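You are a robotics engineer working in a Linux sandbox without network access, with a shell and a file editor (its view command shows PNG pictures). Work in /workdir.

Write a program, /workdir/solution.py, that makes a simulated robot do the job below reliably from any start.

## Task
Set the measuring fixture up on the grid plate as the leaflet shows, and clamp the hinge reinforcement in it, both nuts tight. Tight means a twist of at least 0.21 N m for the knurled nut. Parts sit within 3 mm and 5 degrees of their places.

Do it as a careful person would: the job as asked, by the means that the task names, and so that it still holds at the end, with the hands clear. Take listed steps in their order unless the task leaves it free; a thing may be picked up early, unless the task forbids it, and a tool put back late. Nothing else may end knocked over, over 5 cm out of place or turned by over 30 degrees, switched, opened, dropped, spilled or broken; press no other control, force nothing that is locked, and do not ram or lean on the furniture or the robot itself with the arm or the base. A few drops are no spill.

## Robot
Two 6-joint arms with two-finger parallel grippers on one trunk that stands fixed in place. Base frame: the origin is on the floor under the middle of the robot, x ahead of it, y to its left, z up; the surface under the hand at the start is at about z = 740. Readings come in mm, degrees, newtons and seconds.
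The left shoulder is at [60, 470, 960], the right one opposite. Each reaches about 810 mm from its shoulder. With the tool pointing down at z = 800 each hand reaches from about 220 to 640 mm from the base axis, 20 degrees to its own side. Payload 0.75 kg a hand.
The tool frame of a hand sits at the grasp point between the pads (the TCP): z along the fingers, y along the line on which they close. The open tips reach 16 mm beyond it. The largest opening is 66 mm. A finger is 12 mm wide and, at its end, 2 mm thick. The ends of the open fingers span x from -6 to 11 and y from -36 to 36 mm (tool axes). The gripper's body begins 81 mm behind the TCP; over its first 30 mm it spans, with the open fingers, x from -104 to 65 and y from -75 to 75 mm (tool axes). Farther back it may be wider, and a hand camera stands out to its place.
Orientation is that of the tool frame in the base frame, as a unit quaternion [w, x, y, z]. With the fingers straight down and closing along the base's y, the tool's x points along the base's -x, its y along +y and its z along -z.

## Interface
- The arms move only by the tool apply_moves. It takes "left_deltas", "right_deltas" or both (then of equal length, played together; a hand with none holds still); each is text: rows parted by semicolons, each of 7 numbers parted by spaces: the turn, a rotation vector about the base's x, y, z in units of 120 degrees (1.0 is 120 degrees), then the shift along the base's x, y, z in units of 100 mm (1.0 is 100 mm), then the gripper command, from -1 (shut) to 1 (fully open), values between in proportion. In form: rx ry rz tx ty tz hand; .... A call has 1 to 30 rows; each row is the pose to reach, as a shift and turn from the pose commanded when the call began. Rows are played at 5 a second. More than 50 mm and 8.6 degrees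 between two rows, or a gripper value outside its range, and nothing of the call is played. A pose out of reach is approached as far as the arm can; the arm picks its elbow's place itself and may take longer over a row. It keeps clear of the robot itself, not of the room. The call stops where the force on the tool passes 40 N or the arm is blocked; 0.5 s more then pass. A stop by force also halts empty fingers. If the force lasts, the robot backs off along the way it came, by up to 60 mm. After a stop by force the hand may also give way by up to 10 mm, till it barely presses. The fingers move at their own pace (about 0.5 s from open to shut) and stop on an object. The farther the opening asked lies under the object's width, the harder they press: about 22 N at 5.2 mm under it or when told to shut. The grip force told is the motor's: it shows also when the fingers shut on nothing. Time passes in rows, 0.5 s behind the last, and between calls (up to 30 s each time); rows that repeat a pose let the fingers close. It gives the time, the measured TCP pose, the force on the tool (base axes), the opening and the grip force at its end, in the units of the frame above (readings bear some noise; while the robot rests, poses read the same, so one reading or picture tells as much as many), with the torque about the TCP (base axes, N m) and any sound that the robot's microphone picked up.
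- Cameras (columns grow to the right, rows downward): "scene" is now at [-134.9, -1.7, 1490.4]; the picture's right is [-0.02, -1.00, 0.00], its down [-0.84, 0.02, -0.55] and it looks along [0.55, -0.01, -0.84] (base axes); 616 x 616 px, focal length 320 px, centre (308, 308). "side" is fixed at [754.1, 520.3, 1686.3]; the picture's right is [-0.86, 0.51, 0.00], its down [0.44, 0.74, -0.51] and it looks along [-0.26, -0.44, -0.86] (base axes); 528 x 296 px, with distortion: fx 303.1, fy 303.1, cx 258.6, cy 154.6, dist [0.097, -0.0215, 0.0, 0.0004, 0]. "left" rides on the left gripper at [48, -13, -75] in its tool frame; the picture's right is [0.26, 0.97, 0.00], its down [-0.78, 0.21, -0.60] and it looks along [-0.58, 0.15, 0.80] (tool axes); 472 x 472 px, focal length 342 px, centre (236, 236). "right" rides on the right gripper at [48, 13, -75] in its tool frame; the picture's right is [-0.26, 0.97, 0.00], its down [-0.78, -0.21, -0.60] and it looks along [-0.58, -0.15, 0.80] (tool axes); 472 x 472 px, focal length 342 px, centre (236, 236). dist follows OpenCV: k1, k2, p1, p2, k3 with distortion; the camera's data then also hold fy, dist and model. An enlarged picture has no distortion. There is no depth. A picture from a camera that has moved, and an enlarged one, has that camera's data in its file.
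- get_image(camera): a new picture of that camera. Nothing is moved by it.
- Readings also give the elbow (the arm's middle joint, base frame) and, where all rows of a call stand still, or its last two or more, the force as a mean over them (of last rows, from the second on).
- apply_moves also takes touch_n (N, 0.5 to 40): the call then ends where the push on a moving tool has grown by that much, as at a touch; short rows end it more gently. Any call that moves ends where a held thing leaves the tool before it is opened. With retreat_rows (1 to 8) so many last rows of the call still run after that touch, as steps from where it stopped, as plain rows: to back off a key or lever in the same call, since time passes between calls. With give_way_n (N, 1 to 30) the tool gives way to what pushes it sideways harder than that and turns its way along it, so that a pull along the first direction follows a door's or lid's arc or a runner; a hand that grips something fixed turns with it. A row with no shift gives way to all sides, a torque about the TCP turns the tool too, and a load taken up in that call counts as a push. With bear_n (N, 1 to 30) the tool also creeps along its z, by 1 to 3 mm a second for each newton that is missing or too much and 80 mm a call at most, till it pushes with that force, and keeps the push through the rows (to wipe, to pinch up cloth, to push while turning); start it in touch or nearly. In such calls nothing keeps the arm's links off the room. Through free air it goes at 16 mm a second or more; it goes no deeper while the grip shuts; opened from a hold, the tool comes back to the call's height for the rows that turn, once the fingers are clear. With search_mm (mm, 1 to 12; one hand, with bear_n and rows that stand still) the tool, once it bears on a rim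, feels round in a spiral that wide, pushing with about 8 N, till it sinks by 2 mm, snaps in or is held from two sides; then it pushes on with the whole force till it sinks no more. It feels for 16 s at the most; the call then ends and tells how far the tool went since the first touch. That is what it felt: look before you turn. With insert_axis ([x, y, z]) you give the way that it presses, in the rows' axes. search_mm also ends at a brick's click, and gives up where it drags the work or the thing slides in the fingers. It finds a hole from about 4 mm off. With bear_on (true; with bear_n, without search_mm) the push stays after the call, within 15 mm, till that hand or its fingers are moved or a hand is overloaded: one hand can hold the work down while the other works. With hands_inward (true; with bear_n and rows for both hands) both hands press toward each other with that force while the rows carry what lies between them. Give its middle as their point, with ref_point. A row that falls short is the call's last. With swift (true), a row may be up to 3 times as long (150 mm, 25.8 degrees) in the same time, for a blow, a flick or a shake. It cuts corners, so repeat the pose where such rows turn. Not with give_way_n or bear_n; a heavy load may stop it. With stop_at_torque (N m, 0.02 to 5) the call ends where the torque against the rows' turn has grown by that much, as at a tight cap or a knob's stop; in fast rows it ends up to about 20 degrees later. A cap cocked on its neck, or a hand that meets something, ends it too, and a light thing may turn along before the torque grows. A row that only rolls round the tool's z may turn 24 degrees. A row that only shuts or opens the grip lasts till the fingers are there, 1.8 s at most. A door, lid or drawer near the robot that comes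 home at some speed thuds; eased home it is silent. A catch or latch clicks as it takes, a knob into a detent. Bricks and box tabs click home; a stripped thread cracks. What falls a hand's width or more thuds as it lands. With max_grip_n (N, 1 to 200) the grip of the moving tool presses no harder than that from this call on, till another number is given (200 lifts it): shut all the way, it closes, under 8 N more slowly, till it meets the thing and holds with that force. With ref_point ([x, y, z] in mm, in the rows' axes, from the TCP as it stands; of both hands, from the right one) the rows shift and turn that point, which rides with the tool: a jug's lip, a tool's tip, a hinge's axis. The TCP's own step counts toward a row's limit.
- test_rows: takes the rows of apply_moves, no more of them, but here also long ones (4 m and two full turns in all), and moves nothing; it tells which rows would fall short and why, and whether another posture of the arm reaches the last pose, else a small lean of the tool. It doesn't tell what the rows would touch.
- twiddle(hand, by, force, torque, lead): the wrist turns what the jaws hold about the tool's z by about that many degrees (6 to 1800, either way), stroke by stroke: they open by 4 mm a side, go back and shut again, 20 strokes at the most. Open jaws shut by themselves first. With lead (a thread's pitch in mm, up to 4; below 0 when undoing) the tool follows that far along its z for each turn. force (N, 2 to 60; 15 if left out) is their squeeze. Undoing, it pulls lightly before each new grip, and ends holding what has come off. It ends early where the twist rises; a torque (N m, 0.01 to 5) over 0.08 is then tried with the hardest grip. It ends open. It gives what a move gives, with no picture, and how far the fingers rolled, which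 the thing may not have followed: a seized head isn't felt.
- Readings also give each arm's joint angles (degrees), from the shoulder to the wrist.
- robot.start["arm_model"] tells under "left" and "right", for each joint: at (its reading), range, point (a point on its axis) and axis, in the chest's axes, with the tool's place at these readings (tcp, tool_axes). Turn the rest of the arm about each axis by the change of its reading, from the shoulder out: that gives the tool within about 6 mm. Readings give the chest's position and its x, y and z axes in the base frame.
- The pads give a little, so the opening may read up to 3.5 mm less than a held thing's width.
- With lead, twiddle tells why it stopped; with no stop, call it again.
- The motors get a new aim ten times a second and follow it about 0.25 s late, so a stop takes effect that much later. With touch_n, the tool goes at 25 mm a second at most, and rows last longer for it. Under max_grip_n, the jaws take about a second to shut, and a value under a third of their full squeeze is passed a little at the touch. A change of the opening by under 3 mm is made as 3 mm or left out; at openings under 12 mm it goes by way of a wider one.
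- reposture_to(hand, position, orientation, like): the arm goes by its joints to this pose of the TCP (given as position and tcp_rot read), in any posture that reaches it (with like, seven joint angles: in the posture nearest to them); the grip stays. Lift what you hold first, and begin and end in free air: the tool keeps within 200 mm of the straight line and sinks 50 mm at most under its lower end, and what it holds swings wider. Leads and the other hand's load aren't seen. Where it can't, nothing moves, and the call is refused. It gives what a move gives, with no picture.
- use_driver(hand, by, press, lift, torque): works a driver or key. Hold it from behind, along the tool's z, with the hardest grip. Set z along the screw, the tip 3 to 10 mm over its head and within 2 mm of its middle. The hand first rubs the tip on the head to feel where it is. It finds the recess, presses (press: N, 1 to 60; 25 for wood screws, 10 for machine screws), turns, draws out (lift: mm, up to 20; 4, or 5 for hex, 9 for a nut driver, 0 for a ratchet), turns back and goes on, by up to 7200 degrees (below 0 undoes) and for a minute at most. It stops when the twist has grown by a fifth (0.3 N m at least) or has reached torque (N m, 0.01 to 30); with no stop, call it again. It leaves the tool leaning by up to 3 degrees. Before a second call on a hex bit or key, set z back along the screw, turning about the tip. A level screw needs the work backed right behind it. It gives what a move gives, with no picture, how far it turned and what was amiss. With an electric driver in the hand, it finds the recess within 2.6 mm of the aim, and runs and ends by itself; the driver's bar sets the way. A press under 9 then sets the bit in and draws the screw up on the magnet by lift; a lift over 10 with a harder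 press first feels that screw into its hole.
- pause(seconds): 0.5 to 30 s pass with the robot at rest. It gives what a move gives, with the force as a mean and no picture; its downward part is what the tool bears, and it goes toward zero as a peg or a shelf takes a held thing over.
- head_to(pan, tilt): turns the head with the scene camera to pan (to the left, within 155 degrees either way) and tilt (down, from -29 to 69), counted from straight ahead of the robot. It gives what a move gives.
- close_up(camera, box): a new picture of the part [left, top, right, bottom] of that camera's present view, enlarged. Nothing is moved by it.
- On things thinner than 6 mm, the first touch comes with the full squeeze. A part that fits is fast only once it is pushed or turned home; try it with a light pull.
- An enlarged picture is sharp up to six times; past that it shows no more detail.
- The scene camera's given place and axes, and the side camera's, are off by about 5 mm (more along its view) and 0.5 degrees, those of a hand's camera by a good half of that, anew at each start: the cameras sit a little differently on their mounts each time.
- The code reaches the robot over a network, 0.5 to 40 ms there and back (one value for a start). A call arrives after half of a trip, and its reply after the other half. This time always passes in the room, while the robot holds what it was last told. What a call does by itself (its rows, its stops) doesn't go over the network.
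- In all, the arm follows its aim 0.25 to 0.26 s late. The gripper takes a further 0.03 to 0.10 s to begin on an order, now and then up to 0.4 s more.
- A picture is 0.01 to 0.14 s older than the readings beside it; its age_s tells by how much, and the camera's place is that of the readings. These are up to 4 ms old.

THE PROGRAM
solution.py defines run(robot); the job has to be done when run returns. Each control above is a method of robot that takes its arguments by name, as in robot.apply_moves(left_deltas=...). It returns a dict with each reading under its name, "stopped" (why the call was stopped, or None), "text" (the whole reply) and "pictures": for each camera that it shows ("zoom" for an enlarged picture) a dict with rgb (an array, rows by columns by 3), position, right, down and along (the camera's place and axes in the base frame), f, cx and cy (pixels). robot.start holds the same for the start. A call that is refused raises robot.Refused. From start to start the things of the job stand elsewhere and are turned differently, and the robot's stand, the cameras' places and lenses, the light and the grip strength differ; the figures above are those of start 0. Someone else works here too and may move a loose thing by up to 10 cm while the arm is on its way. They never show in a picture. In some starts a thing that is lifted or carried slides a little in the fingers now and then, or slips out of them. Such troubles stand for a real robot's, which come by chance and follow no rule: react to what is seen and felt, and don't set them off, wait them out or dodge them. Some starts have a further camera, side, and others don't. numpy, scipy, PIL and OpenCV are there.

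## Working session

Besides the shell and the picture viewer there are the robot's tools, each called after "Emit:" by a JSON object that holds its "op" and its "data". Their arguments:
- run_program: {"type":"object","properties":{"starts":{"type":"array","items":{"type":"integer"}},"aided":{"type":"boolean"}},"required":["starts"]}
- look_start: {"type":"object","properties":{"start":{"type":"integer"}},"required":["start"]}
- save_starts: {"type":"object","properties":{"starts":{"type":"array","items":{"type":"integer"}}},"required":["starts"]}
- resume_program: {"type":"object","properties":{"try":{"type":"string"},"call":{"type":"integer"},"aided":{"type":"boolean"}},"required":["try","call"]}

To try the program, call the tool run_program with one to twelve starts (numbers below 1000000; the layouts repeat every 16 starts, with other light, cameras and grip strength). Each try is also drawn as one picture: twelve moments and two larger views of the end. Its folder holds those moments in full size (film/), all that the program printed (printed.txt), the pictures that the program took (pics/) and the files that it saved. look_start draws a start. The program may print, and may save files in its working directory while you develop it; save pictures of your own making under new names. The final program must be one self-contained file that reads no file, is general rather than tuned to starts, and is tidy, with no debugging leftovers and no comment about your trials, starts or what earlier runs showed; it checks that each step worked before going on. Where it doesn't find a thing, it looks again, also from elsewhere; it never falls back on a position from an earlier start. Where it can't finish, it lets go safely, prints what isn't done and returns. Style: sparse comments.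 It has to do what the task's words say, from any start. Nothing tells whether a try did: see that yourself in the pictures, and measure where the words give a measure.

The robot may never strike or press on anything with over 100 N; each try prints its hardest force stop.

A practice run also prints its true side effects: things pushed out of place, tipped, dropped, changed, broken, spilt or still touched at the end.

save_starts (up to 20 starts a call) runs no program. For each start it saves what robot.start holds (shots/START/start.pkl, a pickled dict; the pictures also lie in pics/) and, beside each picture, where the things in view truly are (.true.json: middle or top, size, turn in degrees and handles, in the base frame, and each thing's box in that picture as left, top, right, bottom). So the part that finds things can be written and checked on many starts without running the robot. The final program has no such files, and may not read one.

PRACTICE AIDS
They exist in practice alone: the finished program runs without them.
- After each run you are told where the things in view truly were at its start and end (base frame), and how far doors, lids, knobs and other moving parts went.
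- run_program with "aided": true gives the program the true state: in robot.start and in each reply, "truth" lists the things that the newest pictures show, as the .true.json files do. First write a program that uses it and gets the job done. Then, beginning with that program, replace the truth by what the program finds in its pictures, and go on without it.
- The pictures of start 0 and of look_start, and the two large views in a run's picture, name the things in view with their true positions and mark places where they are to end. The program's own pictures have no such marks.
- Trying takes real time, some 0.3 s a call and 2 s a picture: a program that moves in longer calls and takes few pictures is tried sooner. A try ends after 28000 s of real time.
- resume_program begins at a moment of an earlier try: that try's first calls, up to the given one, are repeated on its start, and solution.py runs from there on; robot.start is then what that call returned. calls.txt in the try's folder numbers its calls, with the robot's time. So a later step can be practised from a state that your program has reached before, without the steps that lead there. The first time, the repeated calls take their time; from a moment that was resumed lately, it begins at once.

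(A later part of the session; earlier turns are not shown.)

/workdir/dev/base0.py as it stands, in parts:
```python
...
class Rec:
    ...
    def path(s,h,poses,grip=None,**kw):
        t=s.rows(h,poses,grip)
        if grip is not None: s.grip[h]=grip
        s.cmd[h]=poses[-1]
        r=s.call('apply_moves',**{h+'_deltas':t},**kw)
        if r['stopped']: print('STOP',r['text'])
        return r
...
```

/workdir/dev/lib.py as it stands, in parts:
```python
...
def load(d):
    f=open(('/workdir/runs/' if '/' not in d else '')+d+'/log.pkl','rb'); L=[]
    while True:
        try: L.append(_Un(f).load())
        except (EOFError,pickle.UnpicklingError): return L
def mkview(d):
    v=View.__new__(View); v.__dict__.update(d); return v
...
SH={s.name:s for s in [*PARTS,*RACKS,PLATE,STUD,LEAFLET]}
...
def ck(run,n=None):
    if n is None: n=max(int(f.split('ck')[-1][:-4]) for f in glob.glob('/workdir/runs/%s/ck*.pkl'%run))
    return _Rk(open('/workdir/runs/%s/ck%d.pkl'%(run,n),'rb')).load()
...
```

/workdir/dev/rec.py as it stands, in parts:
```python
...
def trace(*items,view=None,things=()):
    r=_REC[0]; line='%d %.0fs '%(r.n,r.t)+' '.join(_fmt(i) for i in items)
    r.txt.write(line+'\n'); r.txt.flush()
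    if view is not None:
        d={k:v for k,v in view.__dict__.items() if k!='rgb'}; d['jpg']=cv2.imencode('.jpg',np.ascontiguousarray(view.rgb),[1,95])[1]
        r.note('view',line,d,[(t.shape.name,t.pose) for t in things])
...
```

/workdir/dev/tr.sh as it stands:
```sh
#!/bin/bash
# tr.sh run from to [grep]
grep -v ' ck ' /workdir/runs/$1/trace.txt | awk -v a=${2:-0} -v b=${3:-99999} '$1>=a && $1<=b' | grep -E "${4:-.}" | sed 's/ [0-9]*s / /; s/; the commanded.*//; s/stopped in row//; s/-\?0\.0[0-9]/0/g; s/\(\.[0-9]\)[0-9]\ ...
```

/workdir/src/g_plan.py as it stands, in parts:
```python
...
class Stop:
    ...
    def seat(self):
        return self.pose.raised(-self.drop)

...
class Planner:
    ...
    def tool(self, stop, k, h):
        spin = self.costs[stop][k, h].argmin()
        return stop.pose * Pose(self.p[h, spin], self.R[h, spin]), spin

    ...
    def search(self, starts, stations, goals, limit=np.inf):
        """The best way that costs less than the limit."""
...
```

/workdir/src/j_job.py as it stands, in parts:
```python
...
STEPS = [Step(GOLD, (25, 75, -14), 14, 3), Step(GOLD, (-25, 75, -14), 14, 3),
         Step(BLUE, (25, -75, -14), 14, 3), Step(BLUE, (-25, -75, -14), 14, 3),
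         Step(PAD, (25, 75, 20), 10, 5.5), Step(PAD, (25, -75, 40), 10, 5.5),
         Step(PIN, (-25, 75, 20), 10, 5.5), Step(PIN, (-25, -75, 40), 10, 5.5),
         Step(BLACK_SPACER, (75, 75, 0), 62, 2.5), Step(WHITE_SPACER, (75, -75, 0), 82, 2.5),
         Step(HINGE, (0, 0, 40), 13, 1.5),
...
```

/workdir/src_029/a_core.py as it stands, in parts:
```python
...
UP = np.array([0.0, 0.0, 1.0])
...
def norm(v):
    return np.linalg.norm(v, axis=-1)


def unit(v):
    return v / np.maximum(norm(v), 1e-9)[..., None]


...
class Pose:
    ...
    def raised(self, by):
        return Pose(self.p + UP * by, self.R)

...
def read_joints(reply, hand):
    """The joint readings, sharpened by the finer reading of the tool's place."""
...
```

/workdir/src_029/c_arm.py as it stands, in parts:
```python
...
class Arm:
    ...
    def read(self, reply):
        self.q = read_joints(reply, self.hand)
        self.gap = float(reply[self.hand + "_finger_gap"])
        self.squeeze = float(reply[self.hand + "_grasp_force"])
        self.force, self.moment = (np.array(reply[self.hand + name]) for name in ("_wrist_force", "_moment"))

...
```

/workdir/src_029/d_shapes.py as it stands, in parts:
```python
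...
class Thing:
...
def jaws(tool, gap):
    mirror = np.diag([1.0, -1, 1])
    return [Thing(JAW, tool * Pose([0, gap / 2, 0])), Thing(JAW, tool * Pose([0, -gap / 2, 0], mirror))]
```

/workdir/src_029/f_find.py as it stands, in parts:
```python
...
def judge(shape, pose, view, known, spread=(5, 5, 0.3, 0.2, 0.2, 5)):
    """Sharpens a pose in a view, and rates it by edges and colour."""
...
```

```bash
cd /workdir; for s in 36 37 38; do echo "--- $s"; dev/tr.sh 041_start$s 0 9999 "TROUBLE|STOP|gone|searched|SOUND|adapted" | grep -v "torque grew" | cut -c1-130 | head -16; done
```

```text
--- 36
348 TROUBLE no clear way for the left hand
357 TROUBLE the locating pin is not where it was
383 searched False locating pin [644 170 757] 0.7 0.8
472 gone locating pin [641 196 749]
478 searched True locating pin [604 -10.6 772] 0.2 0.2
482 searched False locating pin [447 212 777] 0.2 0.1
483 searched True locating pin [450 209 771] 0.4 0.2
486 searched False locating pin [604 3.5 769] 0.3 0.2
487 searched True locating pin [450 198 771] 0.4 0.2
494 searched False locating pin [458 -49.8 767] 0.3 0.1
495 searched True locating pin [441 203 769] 0.5 0.3
499 searched False locating pin [439 196 769] 0.3 0.1
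500 searched True locating pin [432 186 770] 0.4 0.2
511 searched False locating pin [447 -64.6 769] 0.3 0.1
512 searched True locating pin [498 -16.2 771] 0.4 0.2
553 TROUBLE no locating pin was found
--- 37
336 TROUBLE the locating pin is not where it was
354 searched False locating pin [548 428 756] 0.4 0.2
355 searched True locating pin [536 -87.5 770] 0.5 0.2
358 searched False locating pin [546 427 756] 0.3 0.2
363 searched False locating pin [444 108 769] 0.3 0.1
364 searched True locating pin [433 108 771] 0.4 0.2
372 searched False locating pin [441 90.3 769] 0.3 0.1
373 searched True locating pin [532 -113 774] 0.6 0.2
377 searched False locating pin [562 35.9 769] 0.4 0.5
380 TROUBLE the locating pin is not where it was
399 searched False locating pin [446 84.1 769] 0.3 0.1
400 searched True locating pin [531 -115 775] 0.5 0.2
404 searched True locating pin [601 52.6 771] 0.3 0.2
407 searched False locating pin [551 426 756] 0.3 0.2
412 searched False locating pin [439 -150 769] 0.3 0
413 searched True locating pin [431 -145 770] 0.3 0.1
--- 38
282 gone locating pin [512 152 796]
285 searched False locating pin [449 183 769] 0.3 0.1
289 searched False locating pin [546 128 769] 0.2 0.1
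290 searched True locating pin [538 138 774] 0.3 0.2
294 searched True locating pin [567 -15.4 772] 0.5 0.4
296 TROUBLE the locating pin is not where it was
312 gone rest pad [557 -2.4 810]
320 TROUBLE the rest pad is not where it was
340 searched False rest pad [452 200 770] 0.4 0.2
341 searched True rest pad [458 198 766] 0.6 0.4
348 searched False rest pad [460 196 760] 0.6 0.3
349 searched True rest pad [461 198 766] 0.8 0.8
434 TROUBLE the locating pin is not where it was
452 searched False locating pin [445 204 777] 0.2 0.1
453 searched True locating pin [531 148 775] 0.3 0.2
457 searched False locating pin [448 184 769] 0.3 0.1
```

```bash
cd /workdir && dev/tr.sh 041_start36 325 384 "." | grep -v settle | cut -c1-130; echo; dev/tr.sh 041_start37 300 340 "." | grep -v settle| cut -c1-130; echo;  dev/tr.sh 041_start38 245 284 "." | grep -v settle| cut -c1-130
```

```text
328 grasp [2.4 0.1 9.7] 16.6 33.0
331 in hand 0.7 [1.7 0 -0.8] [-0.2 0.3 0]
331 span (10)
333 in hand 0.7 [0 0 0] [0.4 0 0]
340 enter [0 0 0] [-0.3 -0.2 -4.6] 0.1 0.9
341 in hand 0.7 [0 0 0] [0.1 0 0]
344 look [-0.2 0.3 0.4] -0.5 0.7
348 ===== locating pin 8.0 ((left 40)) 0
348 TROUBLE no clear way for the left hand
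352 ===== locating pin 8.0 ((left 40)) 0
354 look [0.4 0.5 -0.2] 0.1 0.8
357 look [-9.3 -1.1 0] 0 0
357 TROUBLE the locating pin is not where it was
362 inspect locating pin [-5.8 -5.1 6.2] -89.9 0.1
374 found 0 1 ()
383 searched False locating pin [644 170 757] 0.7 0.8
383 ===== shove locating pin 12.4 locating pin [0 -26.0 0]

300 enter [0 0 0] [0 0.6 -5.0] 0.1 0.1
301 in hand 0.9 [0 0 0] [0.1 0.2 0]
304 look [0 1.0 0.4] -0.3 0.9
308 ===== rest pad 1.7 ((right 20)) 0
310 look [-0.2 1.2 -0.4] -0.5 0.8
313 look [0 0 -0.8] -0.3 0.9
317 grasp [7.2 0.5 18.2] 16.3 32.9
320 in hand 0.9 [1.5 0 -1.2] [0 0.1 0]
320 span (4.95)
322 in hand 0.9 [0 0 0] [0 0 0]
326 enter [0 0 0] [0.3 0.3 -5.2] 0.1 0
327 in hand 0.9 [0.1 0 -0.3] [0 0.6 0]
330 look [-0.2 -0.4 0.1] -0.6 0.9
334 ===== locating pin 1.3 ((left 20)) 0
336 look [33.7 3.6 0] 0 0
336 TROUBLE the locating pin is not where it was
339 inspect locating pin [-1.3 5.0 5.5] 45.2 0.1

246 ===== locating pin 1.8 ((left 20)) 0
248 look [0 -0.1 0.7] 0.1 0.7
251 look [0 0 0.4] 0 0.7
256 grasp [5.4 0.1 10.5] 16.5 32.8
259 in hand 0.7 [0 0 -1.3] [-0.1 -1.7 0]
259 span (10)
261 wide 0.6 0.8 (0.2 2.75)
261 in hand 0.8 [0 0 0] [0.3 1.7 0.1]
266 enter [0 0 0] [0 2.2 -4.0] 0.4 0
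267 wide 0.7 0.8 (0.2 1.95)
267 in hand 0.8 [0 0 0] [0.2 0 0]
270 look [4.9 4.5 0.9] 0 0.4
282 gone locating pin [512 152 796]
282 found 0 0 ()
```

```bash
cd /workdir && cat dev/views.py | head -20; S=330 C=4 python3 dev/views.py 041_start36:354,357,362,383 041_start37:336,339,354,407 041_start38:261,267,270,290; ls runs/041_start37/film | head -20
```

```text
"""views.py run:n,n,... ... : traced views with overlays -> tmp/a.png"""
from lib import *
ims=[]; size=int(os.environ.get('S',300))
for a in sys.argv[1:]:
    run,ns=a.split(':'); V=[l for l in load(run) if l[0]=='view']
    for n in ns.split(','):
        for l in V:
            if l[1].split()[0]==n:
                d=dict(l[2]); d['rgb']=cv2.imdecode(d.pop('jpg'),1); v=mkview(d)
                ims.append(label(overlay(v,[Thing(SH[s],p) for s,p in l[3]],size,flip=v.pose.R[2,1]>0),run[:3]+'_'+run[9:]+' '+' '.join(l[1].split()[::2][:2])))
save('a.png',grid(ims,min(len(ims),int(os.environ.get('C',4)))))
00_0s.png
01_36s.png
02_83s.png
03_126s.png
04_180s.png
05_261s.png
06_416s.png
07_580s.png
08_718s.png
09_846s.png
10_1044s.png
11_1181s.png
```

View /workdir/tmp/a.png

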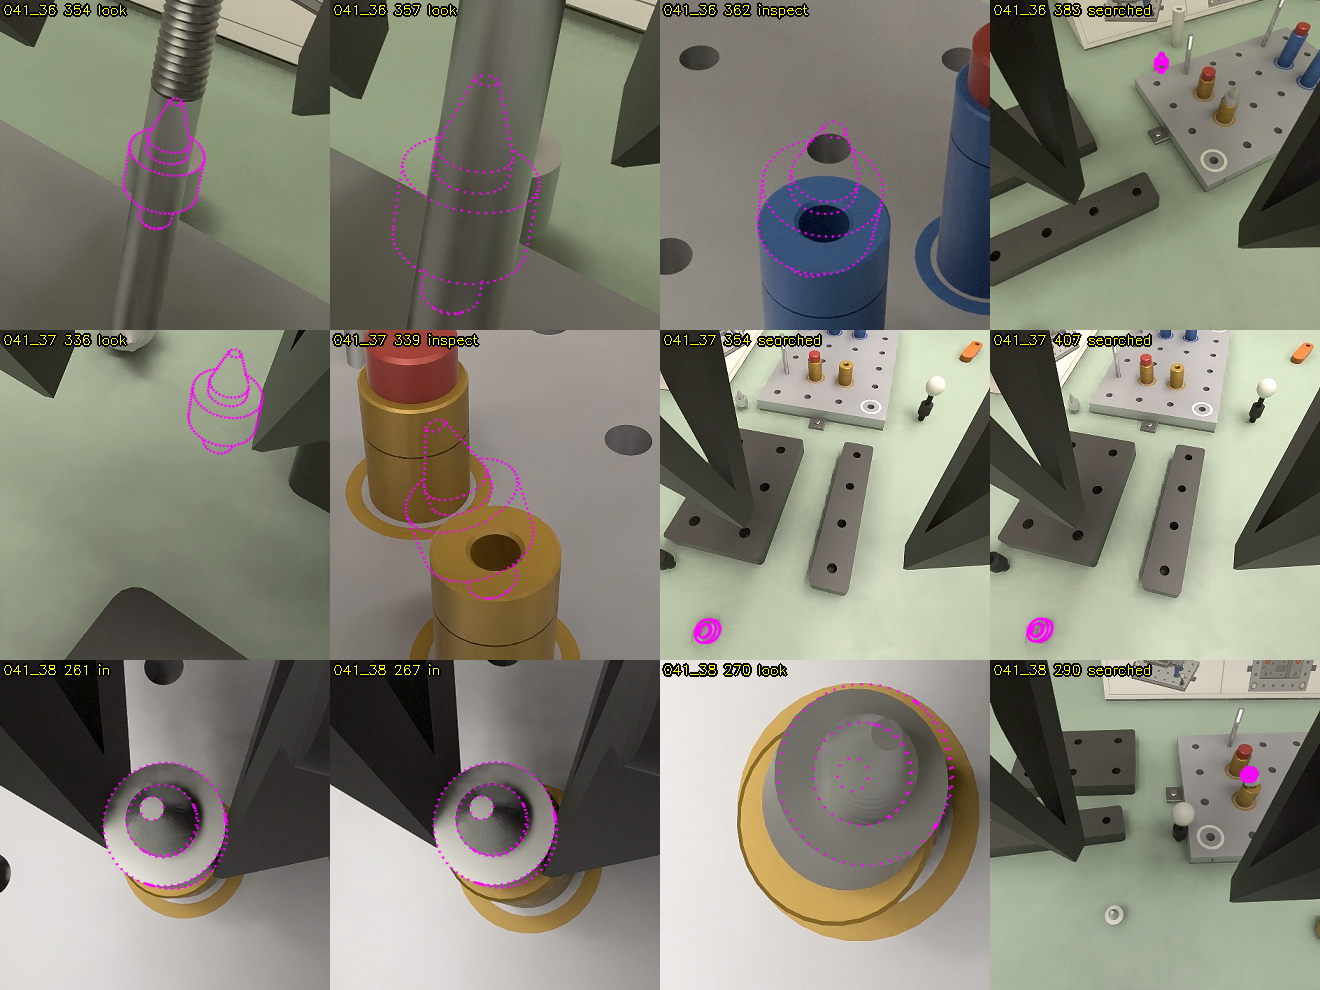

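```bash
cd /workdir && ls runs/041_start38/pics | sed -n '1,400p' | grep -E "^(27[0-9]|28[0-9])_" | tr '\n' ' '; sed -n '268,276p' runs/041_start38/calls.txt | cut -c1-150; cat > dev/st1.py <<'E'
"""st1.py runs...: enter offsets and what the look after release showed"""
import sys,glob,re
for run in sys.argv[1:]:
  for d in sorted(glob.glob('/workdir/runs/%s_*'%run)):
    L=open(d+'/trace.txt').read().splitlines(); name=''; out=[]
    for k,l in enumerate(L):
        if '=====' in l: name=l.split('===== ')[1]
        if ' enter ' in l and re.match('rest pad|locating pin',name):
            v=[float(x) for x in re.findall(r'\[([^\]]*)\]',l)[1].split()]
            nxt=[m for m in L[k+1:k+6] if ' look ' in m or ' settle' in m or 'TROUBLE' in m][:1]
            w=nxt[0].split(' ',2)[2] if nxt else ''
            ok=re.match(r'look \[(\S+) (\S+) (\S+)\] \S+ (\S+)',w)
            good=ok and max(abs(float(ok.group(i))) for i in (1,2,3))<1.6 and float(ok.group(4))>.55
            out.append('%s%.1f%s'%(name[0],(v[0]**2+v[1]**2)**.5,'' if good else '(retry)' if 'settle' in w else '<%s %s>'%(l.split()[0],w[:30])))
    print(d[-7:],' '.join(out))
E
python3 dev/st1.py 041
```

```text
272_zoom.json 272_zoom.png 275_zoom.json 275_zoom.png 277_zoom.json 277_zoom.png 278_zoom.json 278_zoom.png 279_zoom.json 279_zoom.png 282_zoom.json 282_zoom.png 285_zoom.json 285_zoom.png 268 363.1 s apply_moves
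269 365.0 s apply_moves
270 365.0 s close_up
271 369.0 s apply_moves
272 369.0 s close_up
273 369.1 s close_up
274 369.1 s close_up
275 369.3 s close_up
276 369.4 s close_up
start32 r1.3 r0.8 l0.7<348 look [-6.3 3.0 0.1] 0.35 0.13> l0.7 l1.3
start33 r0.4 r0.4 l0.4 l0.9
start34 r0.6 r0.5 l1.8 l0.4
start35 r0.3 r0.5 r3.8(retry) r1.0 l0.9 l1.1(retry) l1.3 l0.8
start36 r0.6 r5.2(retry) r0.8 l0.4
start37 r0.7 r0.6 r0.4 l0.5
start38 r0.4 r0.9 l2.2<266 look [4.9 4.5 0.9] -0.09 0.41> r0.7 l2.1<430 look [-4.8 2.7 -0.08] 1.25 0.2> l0.4
start39 r0.9 r0.7 r0.3 l2.3(retry) l0.6 l0.3
start40 r0.9<243 look [-3.5 1.1 -0.1] 0.45 0.09> r0.9 r0.9 l0.4 l0.4
start41 r1.8 r0.8 r0.9 l0.4 l0.6
start42 r0.7 r1.0 l1.1 l0.7
start43 r1.6 r1.2 l0.4 l0.2
```

```bash
cd /workdir && for a in "32 335 353" "38 418 435" "40 232 248"; do set -- $a; dev/tr.sh 041_start$1 $2 $3 "." | cut -c1-110; echo; done; S=300 C=4 python3 dev/views.py 041_start32:349,352 041_start38:431,434 041_start40:244,247 041_start38:267,270
```

```text
335 look [0.2 0 0.6] 0.5 0.6
337 settle [0.5 0.8 -0.2]
339 grasp [0.9 1.0 9.7] 16.7 23.3
342 in hand 0.7 [0.4 0 -0.1] [0.1 0.2 0]
342 span (9.04)
344 in hand 0.6 [0.1 0 0] [0.2 0 0]
346 settle [0 0.3 0]
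348 enter [0 0 0] [-0.2 0.7 -4.4] 0.3 0.1
349 in hand 0.8 [0.1 0 -0.3] [0.2 0.2 0]
352 look [-6.3 3.0 0.1] 0.3 0.1
352 TROUBLE the locating pin is not where it was

420 grasp [2.9 -0.3 8.6] 16.5 33.4
423 in hand 0.5 [0.9 0 0.3] [0 0.3 0]
423 span (10)
425 in hand 0.8 [0 0 -0.1] [0 0 0]
427 settle [-0.4 0.8 0]
429 settle [0.2 -0.7 0]
430 enter [0 0 0] [-2.1 -0.2 -4.7] 0.4 0
431 in hand 0.7 [0 0 0] [0 0 0]
434 look [-4.8 2.7 0] 1.2 0.2
434 TROUBLE the locating pin is not where it was

232 grasp [3.7 0.7 14.5] 16.7 24.1
235 in hand 0.8 [0.4 0 0] [-0.4 -0.4 0.1]
235 span (9.04)
237 in hand 0.8 [0 0 0.2] [-0.4 0.2 0.1]
239 settle [0.7 -0.2 0]
241 settle [0.3 -0.2 0]
243 enter [0 0 0] [-0.2 0.9 -4.8] 0.1 0.5
244 in hand 0.9 [0.2 0 -0.3] [0 0.6 0]
247 look [-3.5 1.1 -0.1] 0.4 0
247 TROUBLE the rest pad is not where it was
```

View /workdir/tmp/a.png

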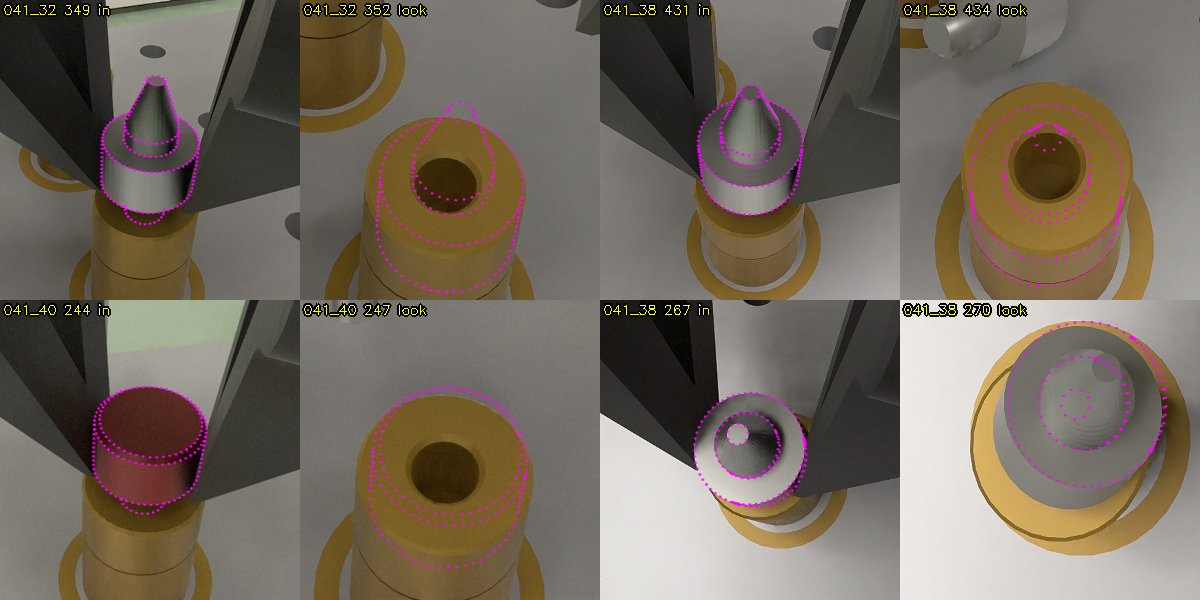

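```bash
cd /workdir/dev && cat > st2.py <<'E'
from lib import *
import re
rows=[]
for d in sorted(glob.glob('/workdir/runs/041_*')):
    run=os.path.basename(d); L=open(d+'/trace.txt').read().splitlines(); log={l[3]:l for l in load(run) if l[0]=='apply_moves'}; cal=ck(run).cell.rig.calibration
    for k,l in enumerate(L):
        if '=====' in l: name=l.split('===== ')[1]
        if ' grasp ' in l: g=[float(x) for x in re.findall(r'\[([^\]]*)\]',l)[0].split()]
        if ' enter ' in l and re.match('rest pad|locating pin',name):
            n=int(l.split()[0]); nxt=[m for m in L[k+1:k+6] if ' look ' in m or ' settle' in m or 'TROUBLE' in m][:1]
            if ' look ' not in nxt[0]: continue
            ok=re.search(r'look \[(\S+) (\S+) (\S+)\] \S+ (\S+)',nxt[0]); good=max(abs(float(ok.group(i))) for i in (1,2,3))<1.6 and float(ok.group(4))>.55
            a,b=log[n],log[n+2]; hand='left' if 'left_deltas' in b[1] else 'right'
            ta,tb=(cal.tool(hand,read_joints(x[2],hand)) for x in (a,b))
            off=np.array([float(x) for x in re.findall(r'\[([^\]]*)\]',l)[1].split()])
            rows.append((good,run[-2:],name[0],hand[0],round(180-ta.lean),np.round(ta.R.T@(tb.p-ta.p),2),np.round(ta.R.T@(np.array(b[2][hand+'_wrist_force'])-a[2][hand+'_wrist_force']),0),round(a[2][hand+'_grasp_force']),g,round(b[2]['t']-a[2]['t'],1)))
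for r in [r for r in rows if not r[0]]+[r for r in rows if r[0]][::3]: print(*r)
E
python3 st2.py; cat x15.py | head -70
```

```text
False 32 l l 20 [-0.36 -0.05  0.14] [-17.  -1.  10.] 24 [0.9, 1.0, 9.7] 2.1
False 38 l l 20 [-0.52 -0.58  1.26] [-2. 10.  2.] 33 [5.4, 0.1, 10.5] 2.0
False 38 l l 5 [-0.29  0.31  0.57] [ 9. -1.  1.] 33 [2.9, -0.3, 8.6] 1.6
False 40 r l 15 [0.42 0.21 1.75] [-6.  1.  4.] 24 [3.7, 0.7, 14.5] 1.4
True 32 r l 30 [0.5  0.93 0.52] [-1.  1.  6.] 23 [5.2, 0.1, 14.7] 2.3
True 32 l l 61 [1.47 0.21 0.01] [ 3. -5. -8.] 23 [-1.5, 0.4, 11.1] 2.1
True 33 l l 60 [0.79 1.17 0.02] [ 0. -1.  0.] 33 [2.9, 0.7, 10.6] 1.8
True 34 r l 47 [ 0.84 -1.26  0.1 ] [1. 0. 2.] 33 [-1.3, -0.3, 13.7] 1.6
True 35 r l 44 [ 0.11 -0.44  0.13] [-8. -4. -1.] 33 [-0.4, 0.07, 14.1] 1.9
True 35 l l 41 [0.76 0.51 0.15] [ 8.  3. -0.] 33 [1.8, 0.3, 9.6] 1.9
True 36 r l 15 [ 1.21 -0.31  1.54] [-0.  1.  0.] 33 [2.6, -0.4, 15.2] 1.6
True 37 r l 35 [0.05 0.77 0.2 ] [-0.  1.  1.] 33 [4.9, -0.4, 14.9] 1.5
True 37 l l 35 [ 0.48 -0.47  0.47] [ 3. -1. -1.] 34 [1.6, -0.6, 9.3] 1.6
True 38 r l 38 [ 1.27 -0.07  0.85] [16.  2. -9.] 32 [8.8, -0.01, 18.1] 1.6
True 39 r l 40 [0.84 0.05 0.4 ] [ 7. -2.  2.] 23 [9.6, -0.6, 16.7] 2.1
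True 39 l r 1 [0.42 0.04 0.13] [13. -1.  6.] 23 [4.6, -0.2, 6.1] 2.1
True 40 l l 6 [ 1.2  -0.13  1.79] [-2. -1.  1.] 24 [2.7, -0.5, 8.8] 1.7
True 41 r l 35 [1.01 0.28 0.67] [11.  1. -7.] 33 [9.3, 0.9, 17.5] 1.4
True 41 l l 51 [3.08 0.01 1.83] [ 17.   0. -19.] 33 [1.1, -0.3, 12.1] 1.6
True 42 l l 6 [ 0.22 -0.5   0.49] [6. 0. 6.] 22 [3.1, 0.6, 9.3] 2.0
True 43 r r 10 [0.07 0.32 0.3 ] [ 7. -1.  1.] 24 [2.7, -0.6, 15.6] 1.5
_rng=np.random.default_rng(int(_tm.time()*1000)%100000); _place=Worker.place
def place(self,leg):
    stop,arm=leg.stop,self.arm
    if self.shape not in (PAD,PIN) or not stop.drop: return _place(self,leg)
    goal=upright_like(stop.pose,self.shape,leg.place*self.load.pose)
    self.carry(goal,stop.depth); self.enter(goal,stop.depth); V=_rng.choice(list('SEH'))
    if V!='E': self.sink(goal)
    arm.glide(arm.tool.shifted(rz(_rng.uniform(0,360))[:,0]*_rng.uniform(0.8,2.4)),2)
    off=goal.R@self.offset(goal).p; y=arm.tool.R[:,1]; info=(V,self.shape.name[-3:],round(180-arm.tool.lean),round(goal.p[2]),np.array([off@np.cross(y,UP),off@y,off[2]+3]))
    if V=='S': self.release(stop)
    else:
        self.part.pose, self.part.depth, self.part.vouched = stop.seat, stop.depth + stop.drop, False
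        self.load=None; arm.grip(30); arm.glide(arm.tool.shifted(self.way_in(stop,arm.tool)),10); self.free_level=0
    try: ok=self.check()
    except Absent:
        trace('TRIAL',*info,'LOST'); raise
    trace('TRIAL',*info,'ok' if ok else 'HIGH'); return ok
Worker.place=place
def run(robot):
    robot=Recorder(robot); del STEPS[8:]; STEPS[:]=STEPS; job=Job(robot); job.cell.prepare(); Job.stranded=lambda s:None; t0=_tm.time(); dead=set(); stuck=0
    base=Job.open_steps; Job.open_steps=lambda j:[s for s in base(j) if s not in dead]
    while _tm.time()-t0<2500 and robot.n<3400:
        try:
            job.take_stock(); checkpoint(job) if job.open_steps() and not dead else None
            if job.open_steps(): job.set_part(job.open_steps()[0]); continue
            for _ in range(4):
                live=[s for s in STEPS[4:] if s not in dead]
                if not live: return
                step=live[_rng.integers(len(live))]; part=job.part_at(step); part.placed=False; goal=job.goal(step)
                way=plan(job.rig,part,job.cell.things,[goal])
                if not way.legs or way.legs[0].stop is not goal: part.placed=True; continue
                trace('=====',part.shape.name,way.cost); job.worker=Worker(job.cell,way.legs[0].hand,part); stuck=0
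                if job.worker.move(way.legs[0]): job.accept(step,part)
                else: break
        except Trouble as e:
            trace('TROUBLE',str(e)); job.trouble=e; stuck+=2 if isinstance(e,Stuck) else 1
            if stuck>3 and job.open_steps(): dead.add(job.open_steps()[0]); stuck=0; trace('DEAD')
```

```bash
cd /workdir/dev && cat > st3.py <<'E'
import glob,re,collections,sys
C=collections.defaultdict(lambda:[0,0])
for d in sorted(glob.glob('/workdir/runs/0[234]*_start*')):
    try: L=open(d+'/trace.txt').read().splitlines()
    except: continue
    b=d.split('/')[-1][:3]; name=''
    for k,l in enumerate(L):
        if '=====' in l: name=l.split('===== ')[1]
        if 'TRIAL' in l and b=='040':
            w=l.split(); t=int(w[5]); key=('040'+w[3],min(t//12*12,48)); C[key][1]+=1; C[key][0]+=w[-1]!='ok'
        elif b in('027','028','029','041') and ' enter ' in l and re.match('rest pad|locating pin',name):
            nxt=[m for m in L[k+1:k+8] if ' look ' in m or ' settle' in m or 'TROUBLE' in m][:1]
            if not nxt or ' look ' not in nxt[0]: continue
            ok=re.search(r'look \[(\S+) (\S+) (\S+)\] \S+ (\S+)',nxt[0]); good=max(abs(float(ok.group(i))) for i in (1,2,3))<2.2 and float(ok.group(4))>.45
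            t=int(re.search(r'\(\(\w+ (\d+)',name).group(1)); key=(b,min(t//12*12,48)); C[key][1]+=1; C[key][0]+=not good
for b in sorted({k[0] for k in C}): print(b,' '.join('%d:%d/%d'%(k[1],*C[k]) for k in sorted(C) if k[0]==b))
E
python3 st3.py; grep -n "def jaws" -B22 -A8 ../src/d_shapes.py | cut -c1-170; grep -n "^PAD\b\|^PIN\b\|^GOLD\|def column" -A3 ../src/d_shapes.py | cut -c1-190
```

```text
027 0:0/3 12:0/13 24:0/10 36:0/7 48:0/1
028 0:0/4 12:0/6 24:0/4 36:1/3 48:0/2
029 0:0/2 12:0/9 24:2/6 36:1/8 48:0/2
040E 0:0/1 12:0/18 24:0/6 36:0/2 48:0/1
040H 12:2/18 24:0/6 36:0/7 48:0/2
040S 12:3/15 24:1/8 36:0/7 48:1/2
041 0:1/8 12:3/18 24:0/12 36:0/11 48:0/6
196-
197-@dataclass(eq=False)
198-class Thing:
199-    shape: Shape
200-    pose: Pose
201-    score: float = 1.0
202-    placed: bool = False
203-    depth: float = 0.0
204-    vouched: bool = False
205-
206-    @property
207-    def middle(self):
208-        return self.pose(self.shape.middle)
209-
210-    @property
211-    def loose(self):
212-        return self.shape in PARTS and not self.placed
213-
214-    def distance(self, points):
215-        return self.shape.distance(self.pose.local(points))
216-
217-
218:def jaws(tool, gap):
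219-    mirror = np.diag([1.0, -1, 1])
220-    return [Thing(JAW, tool * Pose([0, gap / 2, 0])), Thing(JAW, tool * Pose([0, -gap / 2, 0], mirror))]
129:def column(name, colour, top):
130-    return Turned(name, [("grey", drum(5, 0, 14, 1.5)), (colour, drum(11, 14, top, 0, 0.8))], [(4.8, top)])
131-
132-
--
167:GOLD, BLUE = column("gold column", "gold", 44), column("blue column", "blue", 64)
168:PAD = Turned("rest pad", [("red", drum(4, 0, 10, 1.5)), ("red", drum(9, 10, 20, 0, 0.8))])
169:PIN = Turned("locating pin", [("grey", drum(4, 0, 10, 1.5)), ("grey", drum(9, 10, 20)),
170-                              ("grey", [(5, 20), (5, 23), (1.5, 33)])])
171-SPHERE = Turned("reference sphere", [("black", drum(5, 0, 14, 1.5)), ("black", drum(9, 14, 32, 0, 1)),
172-                                     ("black", drum(4, 32, 48))], ball=(12.5, 59))
```

```bash
cd /workdir && ls runs/027_start* -d | head -3; ls runs/027_start16 2>/dev/null | grep -v "^ck" | head; for r in 027 028; do d=$(ls -d runs/${r}_start* | head -1); [ -f $d/solution.py ] && grep -n "def release" -A8 $d/solution.py | cut -c1-150; done; d=$(ls -d runs/027_start* | head -1); n=$(grep -A14 "===== rest pad" $d/trace.txt | grep " enter " | head -1 | cut -d' ' -f1); cd dev; python3 - <<E
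from lib import *
for l in load('$(basename $d)'):
    if l[0]=='apply_moves' and $n<=l[3]<=$n+7: print(l[3],{k:v[-150:] for k,v in l[1].items()})
E
ls /workdir/runs | sed 's/_start.*//' | uniq -c | tail -14 | tr '\n' ' '
```

```text
runs/027_start16
runs/027_start28
runs/027_start3
calls.txt
film
film.png
log.pkl
pics
printed.txt
solution.py
trace.txt
2035:    def release(self, stop):
2036-        """Opens by degrees, so that the part does not jump, and withdraws."""
2037-        self.part.pose = upright_like(stop.seat, self.shape, self.arm.tool * self.load.pose)
2038-        self.part.depth, self.part.vouched, self.load = stop.depth + stop.drop, False, None
2039-        self.arm.grip(*np.maximum(self.width + np.array([-3.5, -3.5, 0, 0, 4, JAW_PLAY]), 12))
2040-        self.arm.glide(self.arm.tool.shifted(self.way_in(stop, self.arm.tool)), 10)
2041-        self.free_level = 0.0
2042-
2043-    def check(self):
2046:    def release(self, stop):
2047-        """Opens by degrees, so that the part does not jump, and withdraws."""
2048-        self.part.pose, self.part.depth, self.part.vouched, self.load = stop.seat, stop.depth + stop.drop, False, None
2049-        self.arm.grip(*np.maximum(self.width + np.array([-3.5, -3.5, 0, 0, 4, JAW_PLAY]), 12))
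2050-        self.arm.glide(self.arm.tool.shifted(self.way_in(stop, self.arm.tool)), 10)
2051-        self.free_level = 0.0
2052-
2053-    def check(self):
2054-        """Whether the part rests as it was meant to."""
238 {'left_deltas': '0.000000 0.000000 0.000000 0.000000 0.000000 -0.017226 -1.000000; 0.000000 0.000000 0.000000 0.000000 0.000000 -0.034452 -1.000000'}
239 {'left_deltas': '0.000000 0.000000 0.000000 0.000000 0.000000 0.000000 -1.000000'}
240 {'left_deltas': '0.000000 0.000000 0.000000 0.000000 0.000000 -0.011000 -1.000000'}
241 {'left_deltas': '0 0.000000 -0.333333; 0.000000 0.000000 0.000000 0.000000 0.000000 0.000000 -0.090909; 0.000000 0.000000 0.000000 0.000000 0.000000 0.000000 -0.090909'}
242 {'left_deltas': '62 -0.090909; -0.009988 -0.016518 -0.003647 -0.199391 0.127688 0.694796 -0.090909; -0.009820 -0.016356 -0.003587 -0.241489 0.163011 0.775473 -0.090909'}
244 {'left_deltas': '1.357423 -0.090909; 0.040405 0.263472 0.461886 -2.829408 4.553095 1.343537 -0.090909; 0.040405 0.263472 0.461886 -2.829408 4.553095 1.343537 -0.090909'}
      6 028       6 029       1 030       1 031       1 032       1 033       1 034       1 035       1 036       1 037       1 038       2 039       2 040      12 041 
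```

```bash
cd /workdir && for d in runs/03[0-8]_*; do echo "== $d: $(sed -n '/^def run(robot):/,$p' $d/solution.py | tail -n 9 | tr -s ' \n' ' ' | cut -c1-420)"; cat $d/printed.txt | head -6 | cut -c1-140; done 2>/dev/null | head -60
```

```text
== runs/030_start29: def run(robot): ims=[] def shot(): ims.append(np.asarray(robot.close_up(camera="left", box=[86,150,386,450])["pictures"]["zoom"]["rgb"])[...,:3]) r=robot.apply_moves(left_deltas=rows(14.5,14.5,18,18,22,30,30)); print(r["text"]); shot() r=robot.apply_moves(left_deltas='-0.009838 -0.010968 0.002852 0.010708 0.039919 0.290498 -0.090909; -0.009454 -0.010812 0.003055 -0.017912 0.087655 0.371098 -0.090909; -0.009058 -0.010
t: 441.7
left_position: [498.5, 143.5, 806.1]
left_tcp_rot: [0.221, 0.494, 0.832, -0.123]
left_wrist_force: [4.0, -1.5, -0.2]
left_mean force: [-0.61, 0.11, 0.22]
left_moment: [0.13, 0.4, -0.24]
== runs/031_start29: def run(robot): ims=[] def shot(): ims.append(np.asarray(robot.close_up(camera="left", box=[116,60,356,300])["pictures"]["zoom"]["rgb"])[...,:3]) shot() for o in (14.5,14.5,18,22): r=robot.apply_moves(left_deltas=rows(o)); print(o,r["t"],r["left_finger_gap"],r["left_grasp_force"],r["left_position"],r["stopped"]); shot() cv2.imwrite("x.png", np.hstack([cv2.resize(i,(300,300))[::-1,::-1,::-1] for i in ims])) 
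14.5 440.3 17.1 9.8 [497.9, 143.8, 805.9] None
14.5 441.0 17.1 10.1 [498.0, 143.7, 806.0] None
18 442.7 18.0 0.1 [498.7, 144.7, 806.1] None
22 443.4 22.0 0.1 [498.4, 144.3, 806.3] None
== runs/032_start29: def run(robot): ims=[] def shot(): ims.append(np.asarray(robot.close_up(camera="left", box=[116,60,356,300])["pictures"]["zoom"]["rgb"])[...,:3]) for o in ((14.5,14.5,18,18),(22,)): r=robot.apply_moves(left_deltas=rows(*o)); print(o,r["t"],r["left_finger_gap"],r["left_grasp_force"],r["left_position"],r["stopped"]); shot() cv2.imwrite("x.png", np.hstack([cv2.resize(i,(300,300))[::-1,::-1,::-1] for i in ims])) 
(14.5, 14.5, 18, 18) 440.8 18.0 0.1 [498.1, 143.0, 806.2] None
(22,) 441.7 22.0 0.0 [499.1, 143.6, 806.2] None
== runs/033_start29: def run(robot): ims=[] def shot(): ims.append(np.asarray(robot.close_up(camera="left", box=[116,60,356,300])["pictures"]["zoom"]["rgb"])[...,:3]) for o in ((14.5,14.5),(30,30)): r=robot.apply_moves(left_deltas=rows(*o)); print(o,r["t"],r["left_finger_gap"],r["left_grasp_force"],r["left_position"],r["stopped"]); shot() cv2.imwrite("x.png", np.hstack([cv2.resize(i,(300,300))[::-1,::-1,::-1] for i in ims])) 
(14.5, 14.5) 439.9 17.1 9.8 [497.9, 143.8, 805.9] None
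(30, 30) 441.5 30.1 0.1 [497.7, 143.3, 806.3] None
== runs/034_start29:  r=go([((0.7,0,4),30),((0.7,0,-2.4),30),((0.7,0,-2.4),22),((0.7,0,-2.4),0),((0.7,0,-2.4),0)]) z1=r["left_position"][2] if abs(r["left_finger_gap"]-16.6)>1.5: print("LOST after",k,r["left_finger_gap"]); break d=rng.uniform(-1.2,1.2,2)+[0.7,0]; up=rng.uniform(3,5.5) r=go([((*d,up),0)]); zs.append(r["left_position"][2]-z1) if r["stopped"]: print(k,r["stopped"]) go([((*d,up),o) for o in V]) if time.time()-t0>400: break p
LOST after 13 18.3
(14.5, 14.5, 18, 18, 22, 30, 30) loops 14 drops [-0.4 -0.1  0. ] real 102
== runs/035_start29:  p=np.array(r["left_position"]) if r["left_finger_gap"]<10: print("LOST after",k,r["left_finger_gap"]); break d=np.r_[rng.uniform(-1.2,1.2,2),rng.uniform(1.5,3.5)] r=go([(g+d+7*U,0),(g+d+7*U,0),(g+d+3*U,0),(g+d,0)]); zs.append(r["left_position"][2]-p[2]) if r["stopped"]: print(k,r["stopped"]) go([(g+d,o) for o in V]) g+=0.5*(want-p) if time.time()-t0>500: break print(V,"loops",k+1,"drops",np.percentile(zs,[10,50,90])
(14.5, 14.5, 18, 18, 22, 30, 30) loops 61 drops [-0.5  0.1  0.5] real 503 [  0.55   7.5  -17.15]
== runs/036_start29:  offs=[] for k in range(count): arm.settle(base.raised(3),PINCH,-UP,1.5); arm.advance(PINCH,base.raised(0.6)(PINCH),-UP); arm.grip(24,0) if arm.gap<10: print('LOST',last); return g=arm.tool; d=rz(rng.uniform(0,360))[:,0]*2.5 arm.glide(g.raised(5.5),3); arm.glide(g.shifted(d+UP*2.5),2) last=(V,k,(arm.tool.p-g.p).round(1),d.round(1)); offs.append(arm.tool.p-g.p); trace('trial',*last) arm.grip(*V) offs=np.array(offs); p
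Traceback (most recent call last):
  File "solution.py", line 2731, in run
== runs/037_start29:  offs=[] for k in range(count): arm.settle(base.raised(3),PINCH,-UP,1.5); arm.advance(PINCH,base.raised(0.6)(PINCH),-UP); arm.grip(24,0) if arm.gap<10: print('LOST',last); return g=arm.tool; d=rz(rng.uniform(0,360))[:,0]*2.5 arm.glide(g.raised(5.5),3); arm.glide(g.shifted(d+UP*2.5),2) last=(V,k,(arm.tool.p-g.p).round(1),d.round(1)); offs.append(arm.tool.p-g.p); trace('trial',*last) arm.grip(*V) offs=np.array(offs); p
LOST ((14.5, 14.5, 30), 9, array([-1. , -0.5,  2.9]), array([-1.4, -2.1,  0. ]))
== runs/038_start29:  if k%3==1: view=cell.close_up('left',seat(PIN.corners),8); s=judge(PIN,seat,view,jaws(arm.tool,arm.gap),(1,1,4,3,3,0.1)); highs.append(s.pose.p[2]-seat.p[2]) arm.advance(PINCH,base.raised(0.6)(PINCH),-UP); arm.grip(24,0) if arm.gap<10: print('LOST',last,np.round(highs,1)); return g=arm.tool; d=rz(rng.uniform(0,360))[:,0]*2.2 arm.glide(g.raised(up+2.5),3); arm.glide(g.shifted(d+UP*up),2) last=(V,k,(arm.tool.p-g.p).ro
LOST ((30,), 0, array([-0.1,  0.4,  5.1]), array([1.9, 1.1, 0. ])) [-0.3]
```

```bash
cd /workdir/dev && cat > st4.py <<'E'
from lib import *
import re
rows=[]
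def vw(l):
    d=dict(l[2]); d['rgb']=cv2.imdecode(d.pop('jpg'),1); return mkview(d)
for d in sorted(glob.glob('/workdir/runs/041_*')+glob.glob('/workdir/runs/029_*')):
    run=os.path.basename(d); L=open(d+'/trace.txt').read().splitlines(); LL=load(run); log={l[3]:l for l in LL if l[0]=='apply_moves'}; V={l[1]:l for l in LL if l[0]=='view'}; job=ck(run); cal=job.cell.rig.calibration
    for k,l in enumerate(L):
        if '=====' in l: name=l.split('===== ')[1]
        if ' enter ' in l and re.match('rest pad|locating pin',name):
            nxt=[m for m in L[k+1:k+8] if ' look ' in m or ' settle' in m or 'TROUBLE' in m][:1]
            if ' look ' not in nxt[0]: continue
            ok=re.search(r'look \[(\S+) (\S+) (\S+)\] \S+ (\S+)',nxt[0]); good=max(abs(float(ok.group(i))) for i in (1,2,3))<2.2 and float(ok.group(4))>.45
            ih=V[[m for m in L[k:k+8] if 'in hand' in m][0]]; held=ih[3][0][1]; n=int(nxt[0].split()[0])
            step=min(STEPS[:4],key=lambda s:norm((job.seat(s).p-held.p)[:2])); seat=job.seat(step)
            if norm((seat.p-held.p)[:2])>5: continue
            b=log[n-2]; hand='left' if 'left_deltas' in b[1] else 'right'; t0=cal.tool(hand,read_joints(log[int(l.split()[0])][2],hand)); t1=cal.tool(hand,read_joints(log[n-3][2] if n-3 in log else log[n-4][2],hand))
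            top=UP*step.shape.height; out=[]
            for v,hide in ((vw(V[nxt[0]]),[Thing(SH[ih[3][0][0]],seat.raised(step.shape.height-10))]*good),(vw(ih),[Thing(SH[ih[3][0][0]],held)]+jaws(t0,17))):
                s=judge(step.shape,seat,v,hide,(2,2,0.3,0.2,0.2,1)); out.append((s.pose(top)-seat(top),s.score))
            p=held.p+t1.p-t0.p; y=unit(t1.R[:,1]*[1,1,0]); x=np.cross(y,UP); f=lambda w:np.round([w@x,w@y],1)
            rows.append((good,run[:3],run[-2:],name[0],round(180-t1.lean),'free',f(p-seat.p-out[0][0]),round(out[0][1],1),'pushed',f(out[1][0]-out[0][0]),round(out[1][1],1),'rel',f(held.p-seat.p-out[1][0]),'cal',f(out[0][0])))
for r in [r for r in rows if not r[0]]: print(*r)
G=[r for r in rows if r[0]]
for i,nm in ((6,'free'),(9,'pushed'),(12,'rel'),(14,'cal')): print(nm,np.percentile([norm(r[i]) for r in G],[25,50,75,90,100]),len(G))
for r in sorted(G,key=lambda r:-norm(r[6]))[:8]: print(*r)
E
python3 st4.py
```

```text
False 029 21 l 46 free [ 1.8 -0.6] 0.8 pushed [ 0.3 -0.2] 0.8 rel [-1.4  0.1] cal [0.8 0.9]
False 029 24 l 31 free [ 1.9 -0.6] 0.5 pushed [ 1.9 -0.6] 0.8 rel [-0.6  0.1] cal [0.1 0.3]
False 029 29 l 31 free [-1.3 -1.4] 0.8 pushed [-0.3 -0.5] 0.8 rel [-0.5 -0.3] cal [0.3 0.3]
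False 041 32 l 20 free [-1.   0.1] 0.8 pushed [0.3 0.2] 0.7 rel [-1.3 -0.1] cal [-0.  -0.1]
False 041 38 l 20 free [0.3 2.2] 0.3 pushed [0.1 0.7] 0.7 rel [0.2 1.6] cal [-0.  -0.1]
False 041 38 l 5 free [-2.2 -0. ] 0.7 pushed [-0.2 -0.1] 0.6 rel [-1.9  0.1] cal [0.  0.2]
False 041 40 r 15 free [-1.5 -0.1] 0.8 pushed [-0.4  0. ] 0.7 rel [-1.  -0.1] cal [0.1 0.1]
free [0.52 0.92 1.62 1.94 3.03] 67
pushed [0.3  0.5  0.71 1.07 1.91] 67
rel [0.47 0.8  1.05 1.2  1.75] 67
cal [0.3  0.41 0.54 0.79 1.12] 67
True 029 27 l 40 free [-3.  -0.4] 0.8 pushed [-1.9 -0.2] 0.8 rel [-1.7 -0.4] cal [0.6 0.1]
True 029 29 r 40 free [-2.  2.] 0.9 pushed [-0.4  1.6] 0.5 rel [-1.4  0.4] cal [ 0.9 -0.5]
True 029 29 r 19 free [-2.3  0.3] 0.7 pushed [-0.5  0.2] 0.7 rel [-0.9 -0.1] cal [ 0.  -0.2]
True 041 41 r 29 free [-2.  -1.1] 0.8 pushed [-0.7 -0.5] 0.7 rel [-1.3 -0.6] cal [0.3 0.1]
True 041 32 r 30 free [-1.8  1.1] 0.9 pushed [-0.7  1. ] 0.7 rel [-1.1  0.2] cal [ 0.3 -0.6]
True 029 24 r 40 free [-2.  -0.4] 0.8 pushed [-0.7 -0.5] 0.8 rel [-1.1  0.1] cal [ 0.1 -0.2]
True 029 21 r 35 free [-1.9 -0.5] 0.9 pushed [-0.5 -0.5] 0.8 rel [-1.  -0.2] cal [0.6 0.5]
True 029 27 l 25 free [-1.7  0.9] 0.7 pushed [-0.4  0.3] 0.8 rel [-0.9  0.5] cal [ 0.2 -0.4]
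```

```bash
cd /workdir && dev/tr.sh 041_start40 250 9999 "TROUBLE|STOP|gone|SOUND|adapted|===== (hinge|clamp|knurled|shove)|found|inspect" | grep -v "torque grew" | cut -c1-125 | head -44
```

```text
250 inspect rest pad [-4.0 4.3 6.2] -132.8 0.2
262 found 1 0 ((rest pad [508 181 769] 90))
264 TROUBLE the rest pad lies otherwise than thought
266 TROUBLE the rest pad lies otherwise than thought
305 gone rest pad [518 184 769]
305 found 1 0 ((rest pad [508 181 769] 90))
307 TROUBLE the rest pad lies otherwise than thought
312 TROUBLE the rest pad is not where it was
317 inspect rest pad [-6.3 -4.4 6.7] -134.1 0.2
329 found 1 0 ((rest pad [508 181 769] 90))
331 TROUBLE the rest pad lies otherwise than thought
333 TROUBLE the rest pad lies otherwise than thought
335 TROUBLE the rest pad lies otherwise than thought
337 TROUBLE the rest pad lies otherwise than thought
339 TROUBLE the rest pad lies otherwise than thought
341 TROUBLE the rest pad is not where it was
345 inspect rest pad [-6.4 -4.0 6.7] -134.4 0.2
357 found 0 1 ()
552 ===== hinge reinforcement 7.8 ((right 10) (left 25)) 0
583 ===== hinge reinforcement 2.9 ((left 25)) 0
612 ===== clamp finger 2.9 ((left 25)) 0
647 ===== clamp finger 7.8 ((left 55)) 0
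694 ===== knurled nut 5.9 ((right 0) (left 30)) 0
718 ===== knurled nut 1.2 ((left 30)) 0
769 inspect clamp finger [-0.7 -0.3 0] 0 0.8
774 TROUBLE the nut was missed
788 gone clamp finger [581 146 807]
790 inspect clamp finger [0.8 -7.3 0.1] 16.5 0.9
790 found 0 0 ()
792 inspect clamp finger [1.2 -7.2 0.1] 16.6 0.9
796 ===== clamp finger 6.4 ((left 35)) 0
834 STOP  8 (left hand): the force on the tool passed its limit at 40 N (the readings are from after the stop)
834 TROUBLE the left hand was stopped
836 STOP  8 (left hand): the force on the tool passed its limit at 40 N (the readings are from after the stop)
836 TROUBLE again the left hand was stopped
838 STOP  8 (left hand): the force on the tool passed its limit at 40 N (the readings are from after the stop)
838 TROUBLE again the left hand was stopped
840 STOP  8 (left hand): the force on the tool passed its limit at 40 N (the readings are from after the stop)
840 TROUBLE again the left hand was stopped
842 STOP  7 (left hand): the force on the tool passed its limit at 40 N (the readings are from after the stop)
842 TROUBLE again the left hand was stopped
851 inspect clamp finger [3.1 -0.1 0] -1.8 0.3
863 gone hinge reinforcement [529 71.0 815]
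865 inspect hinge reinforcement [1.5 0.1 -5.9] 0.1 0
```

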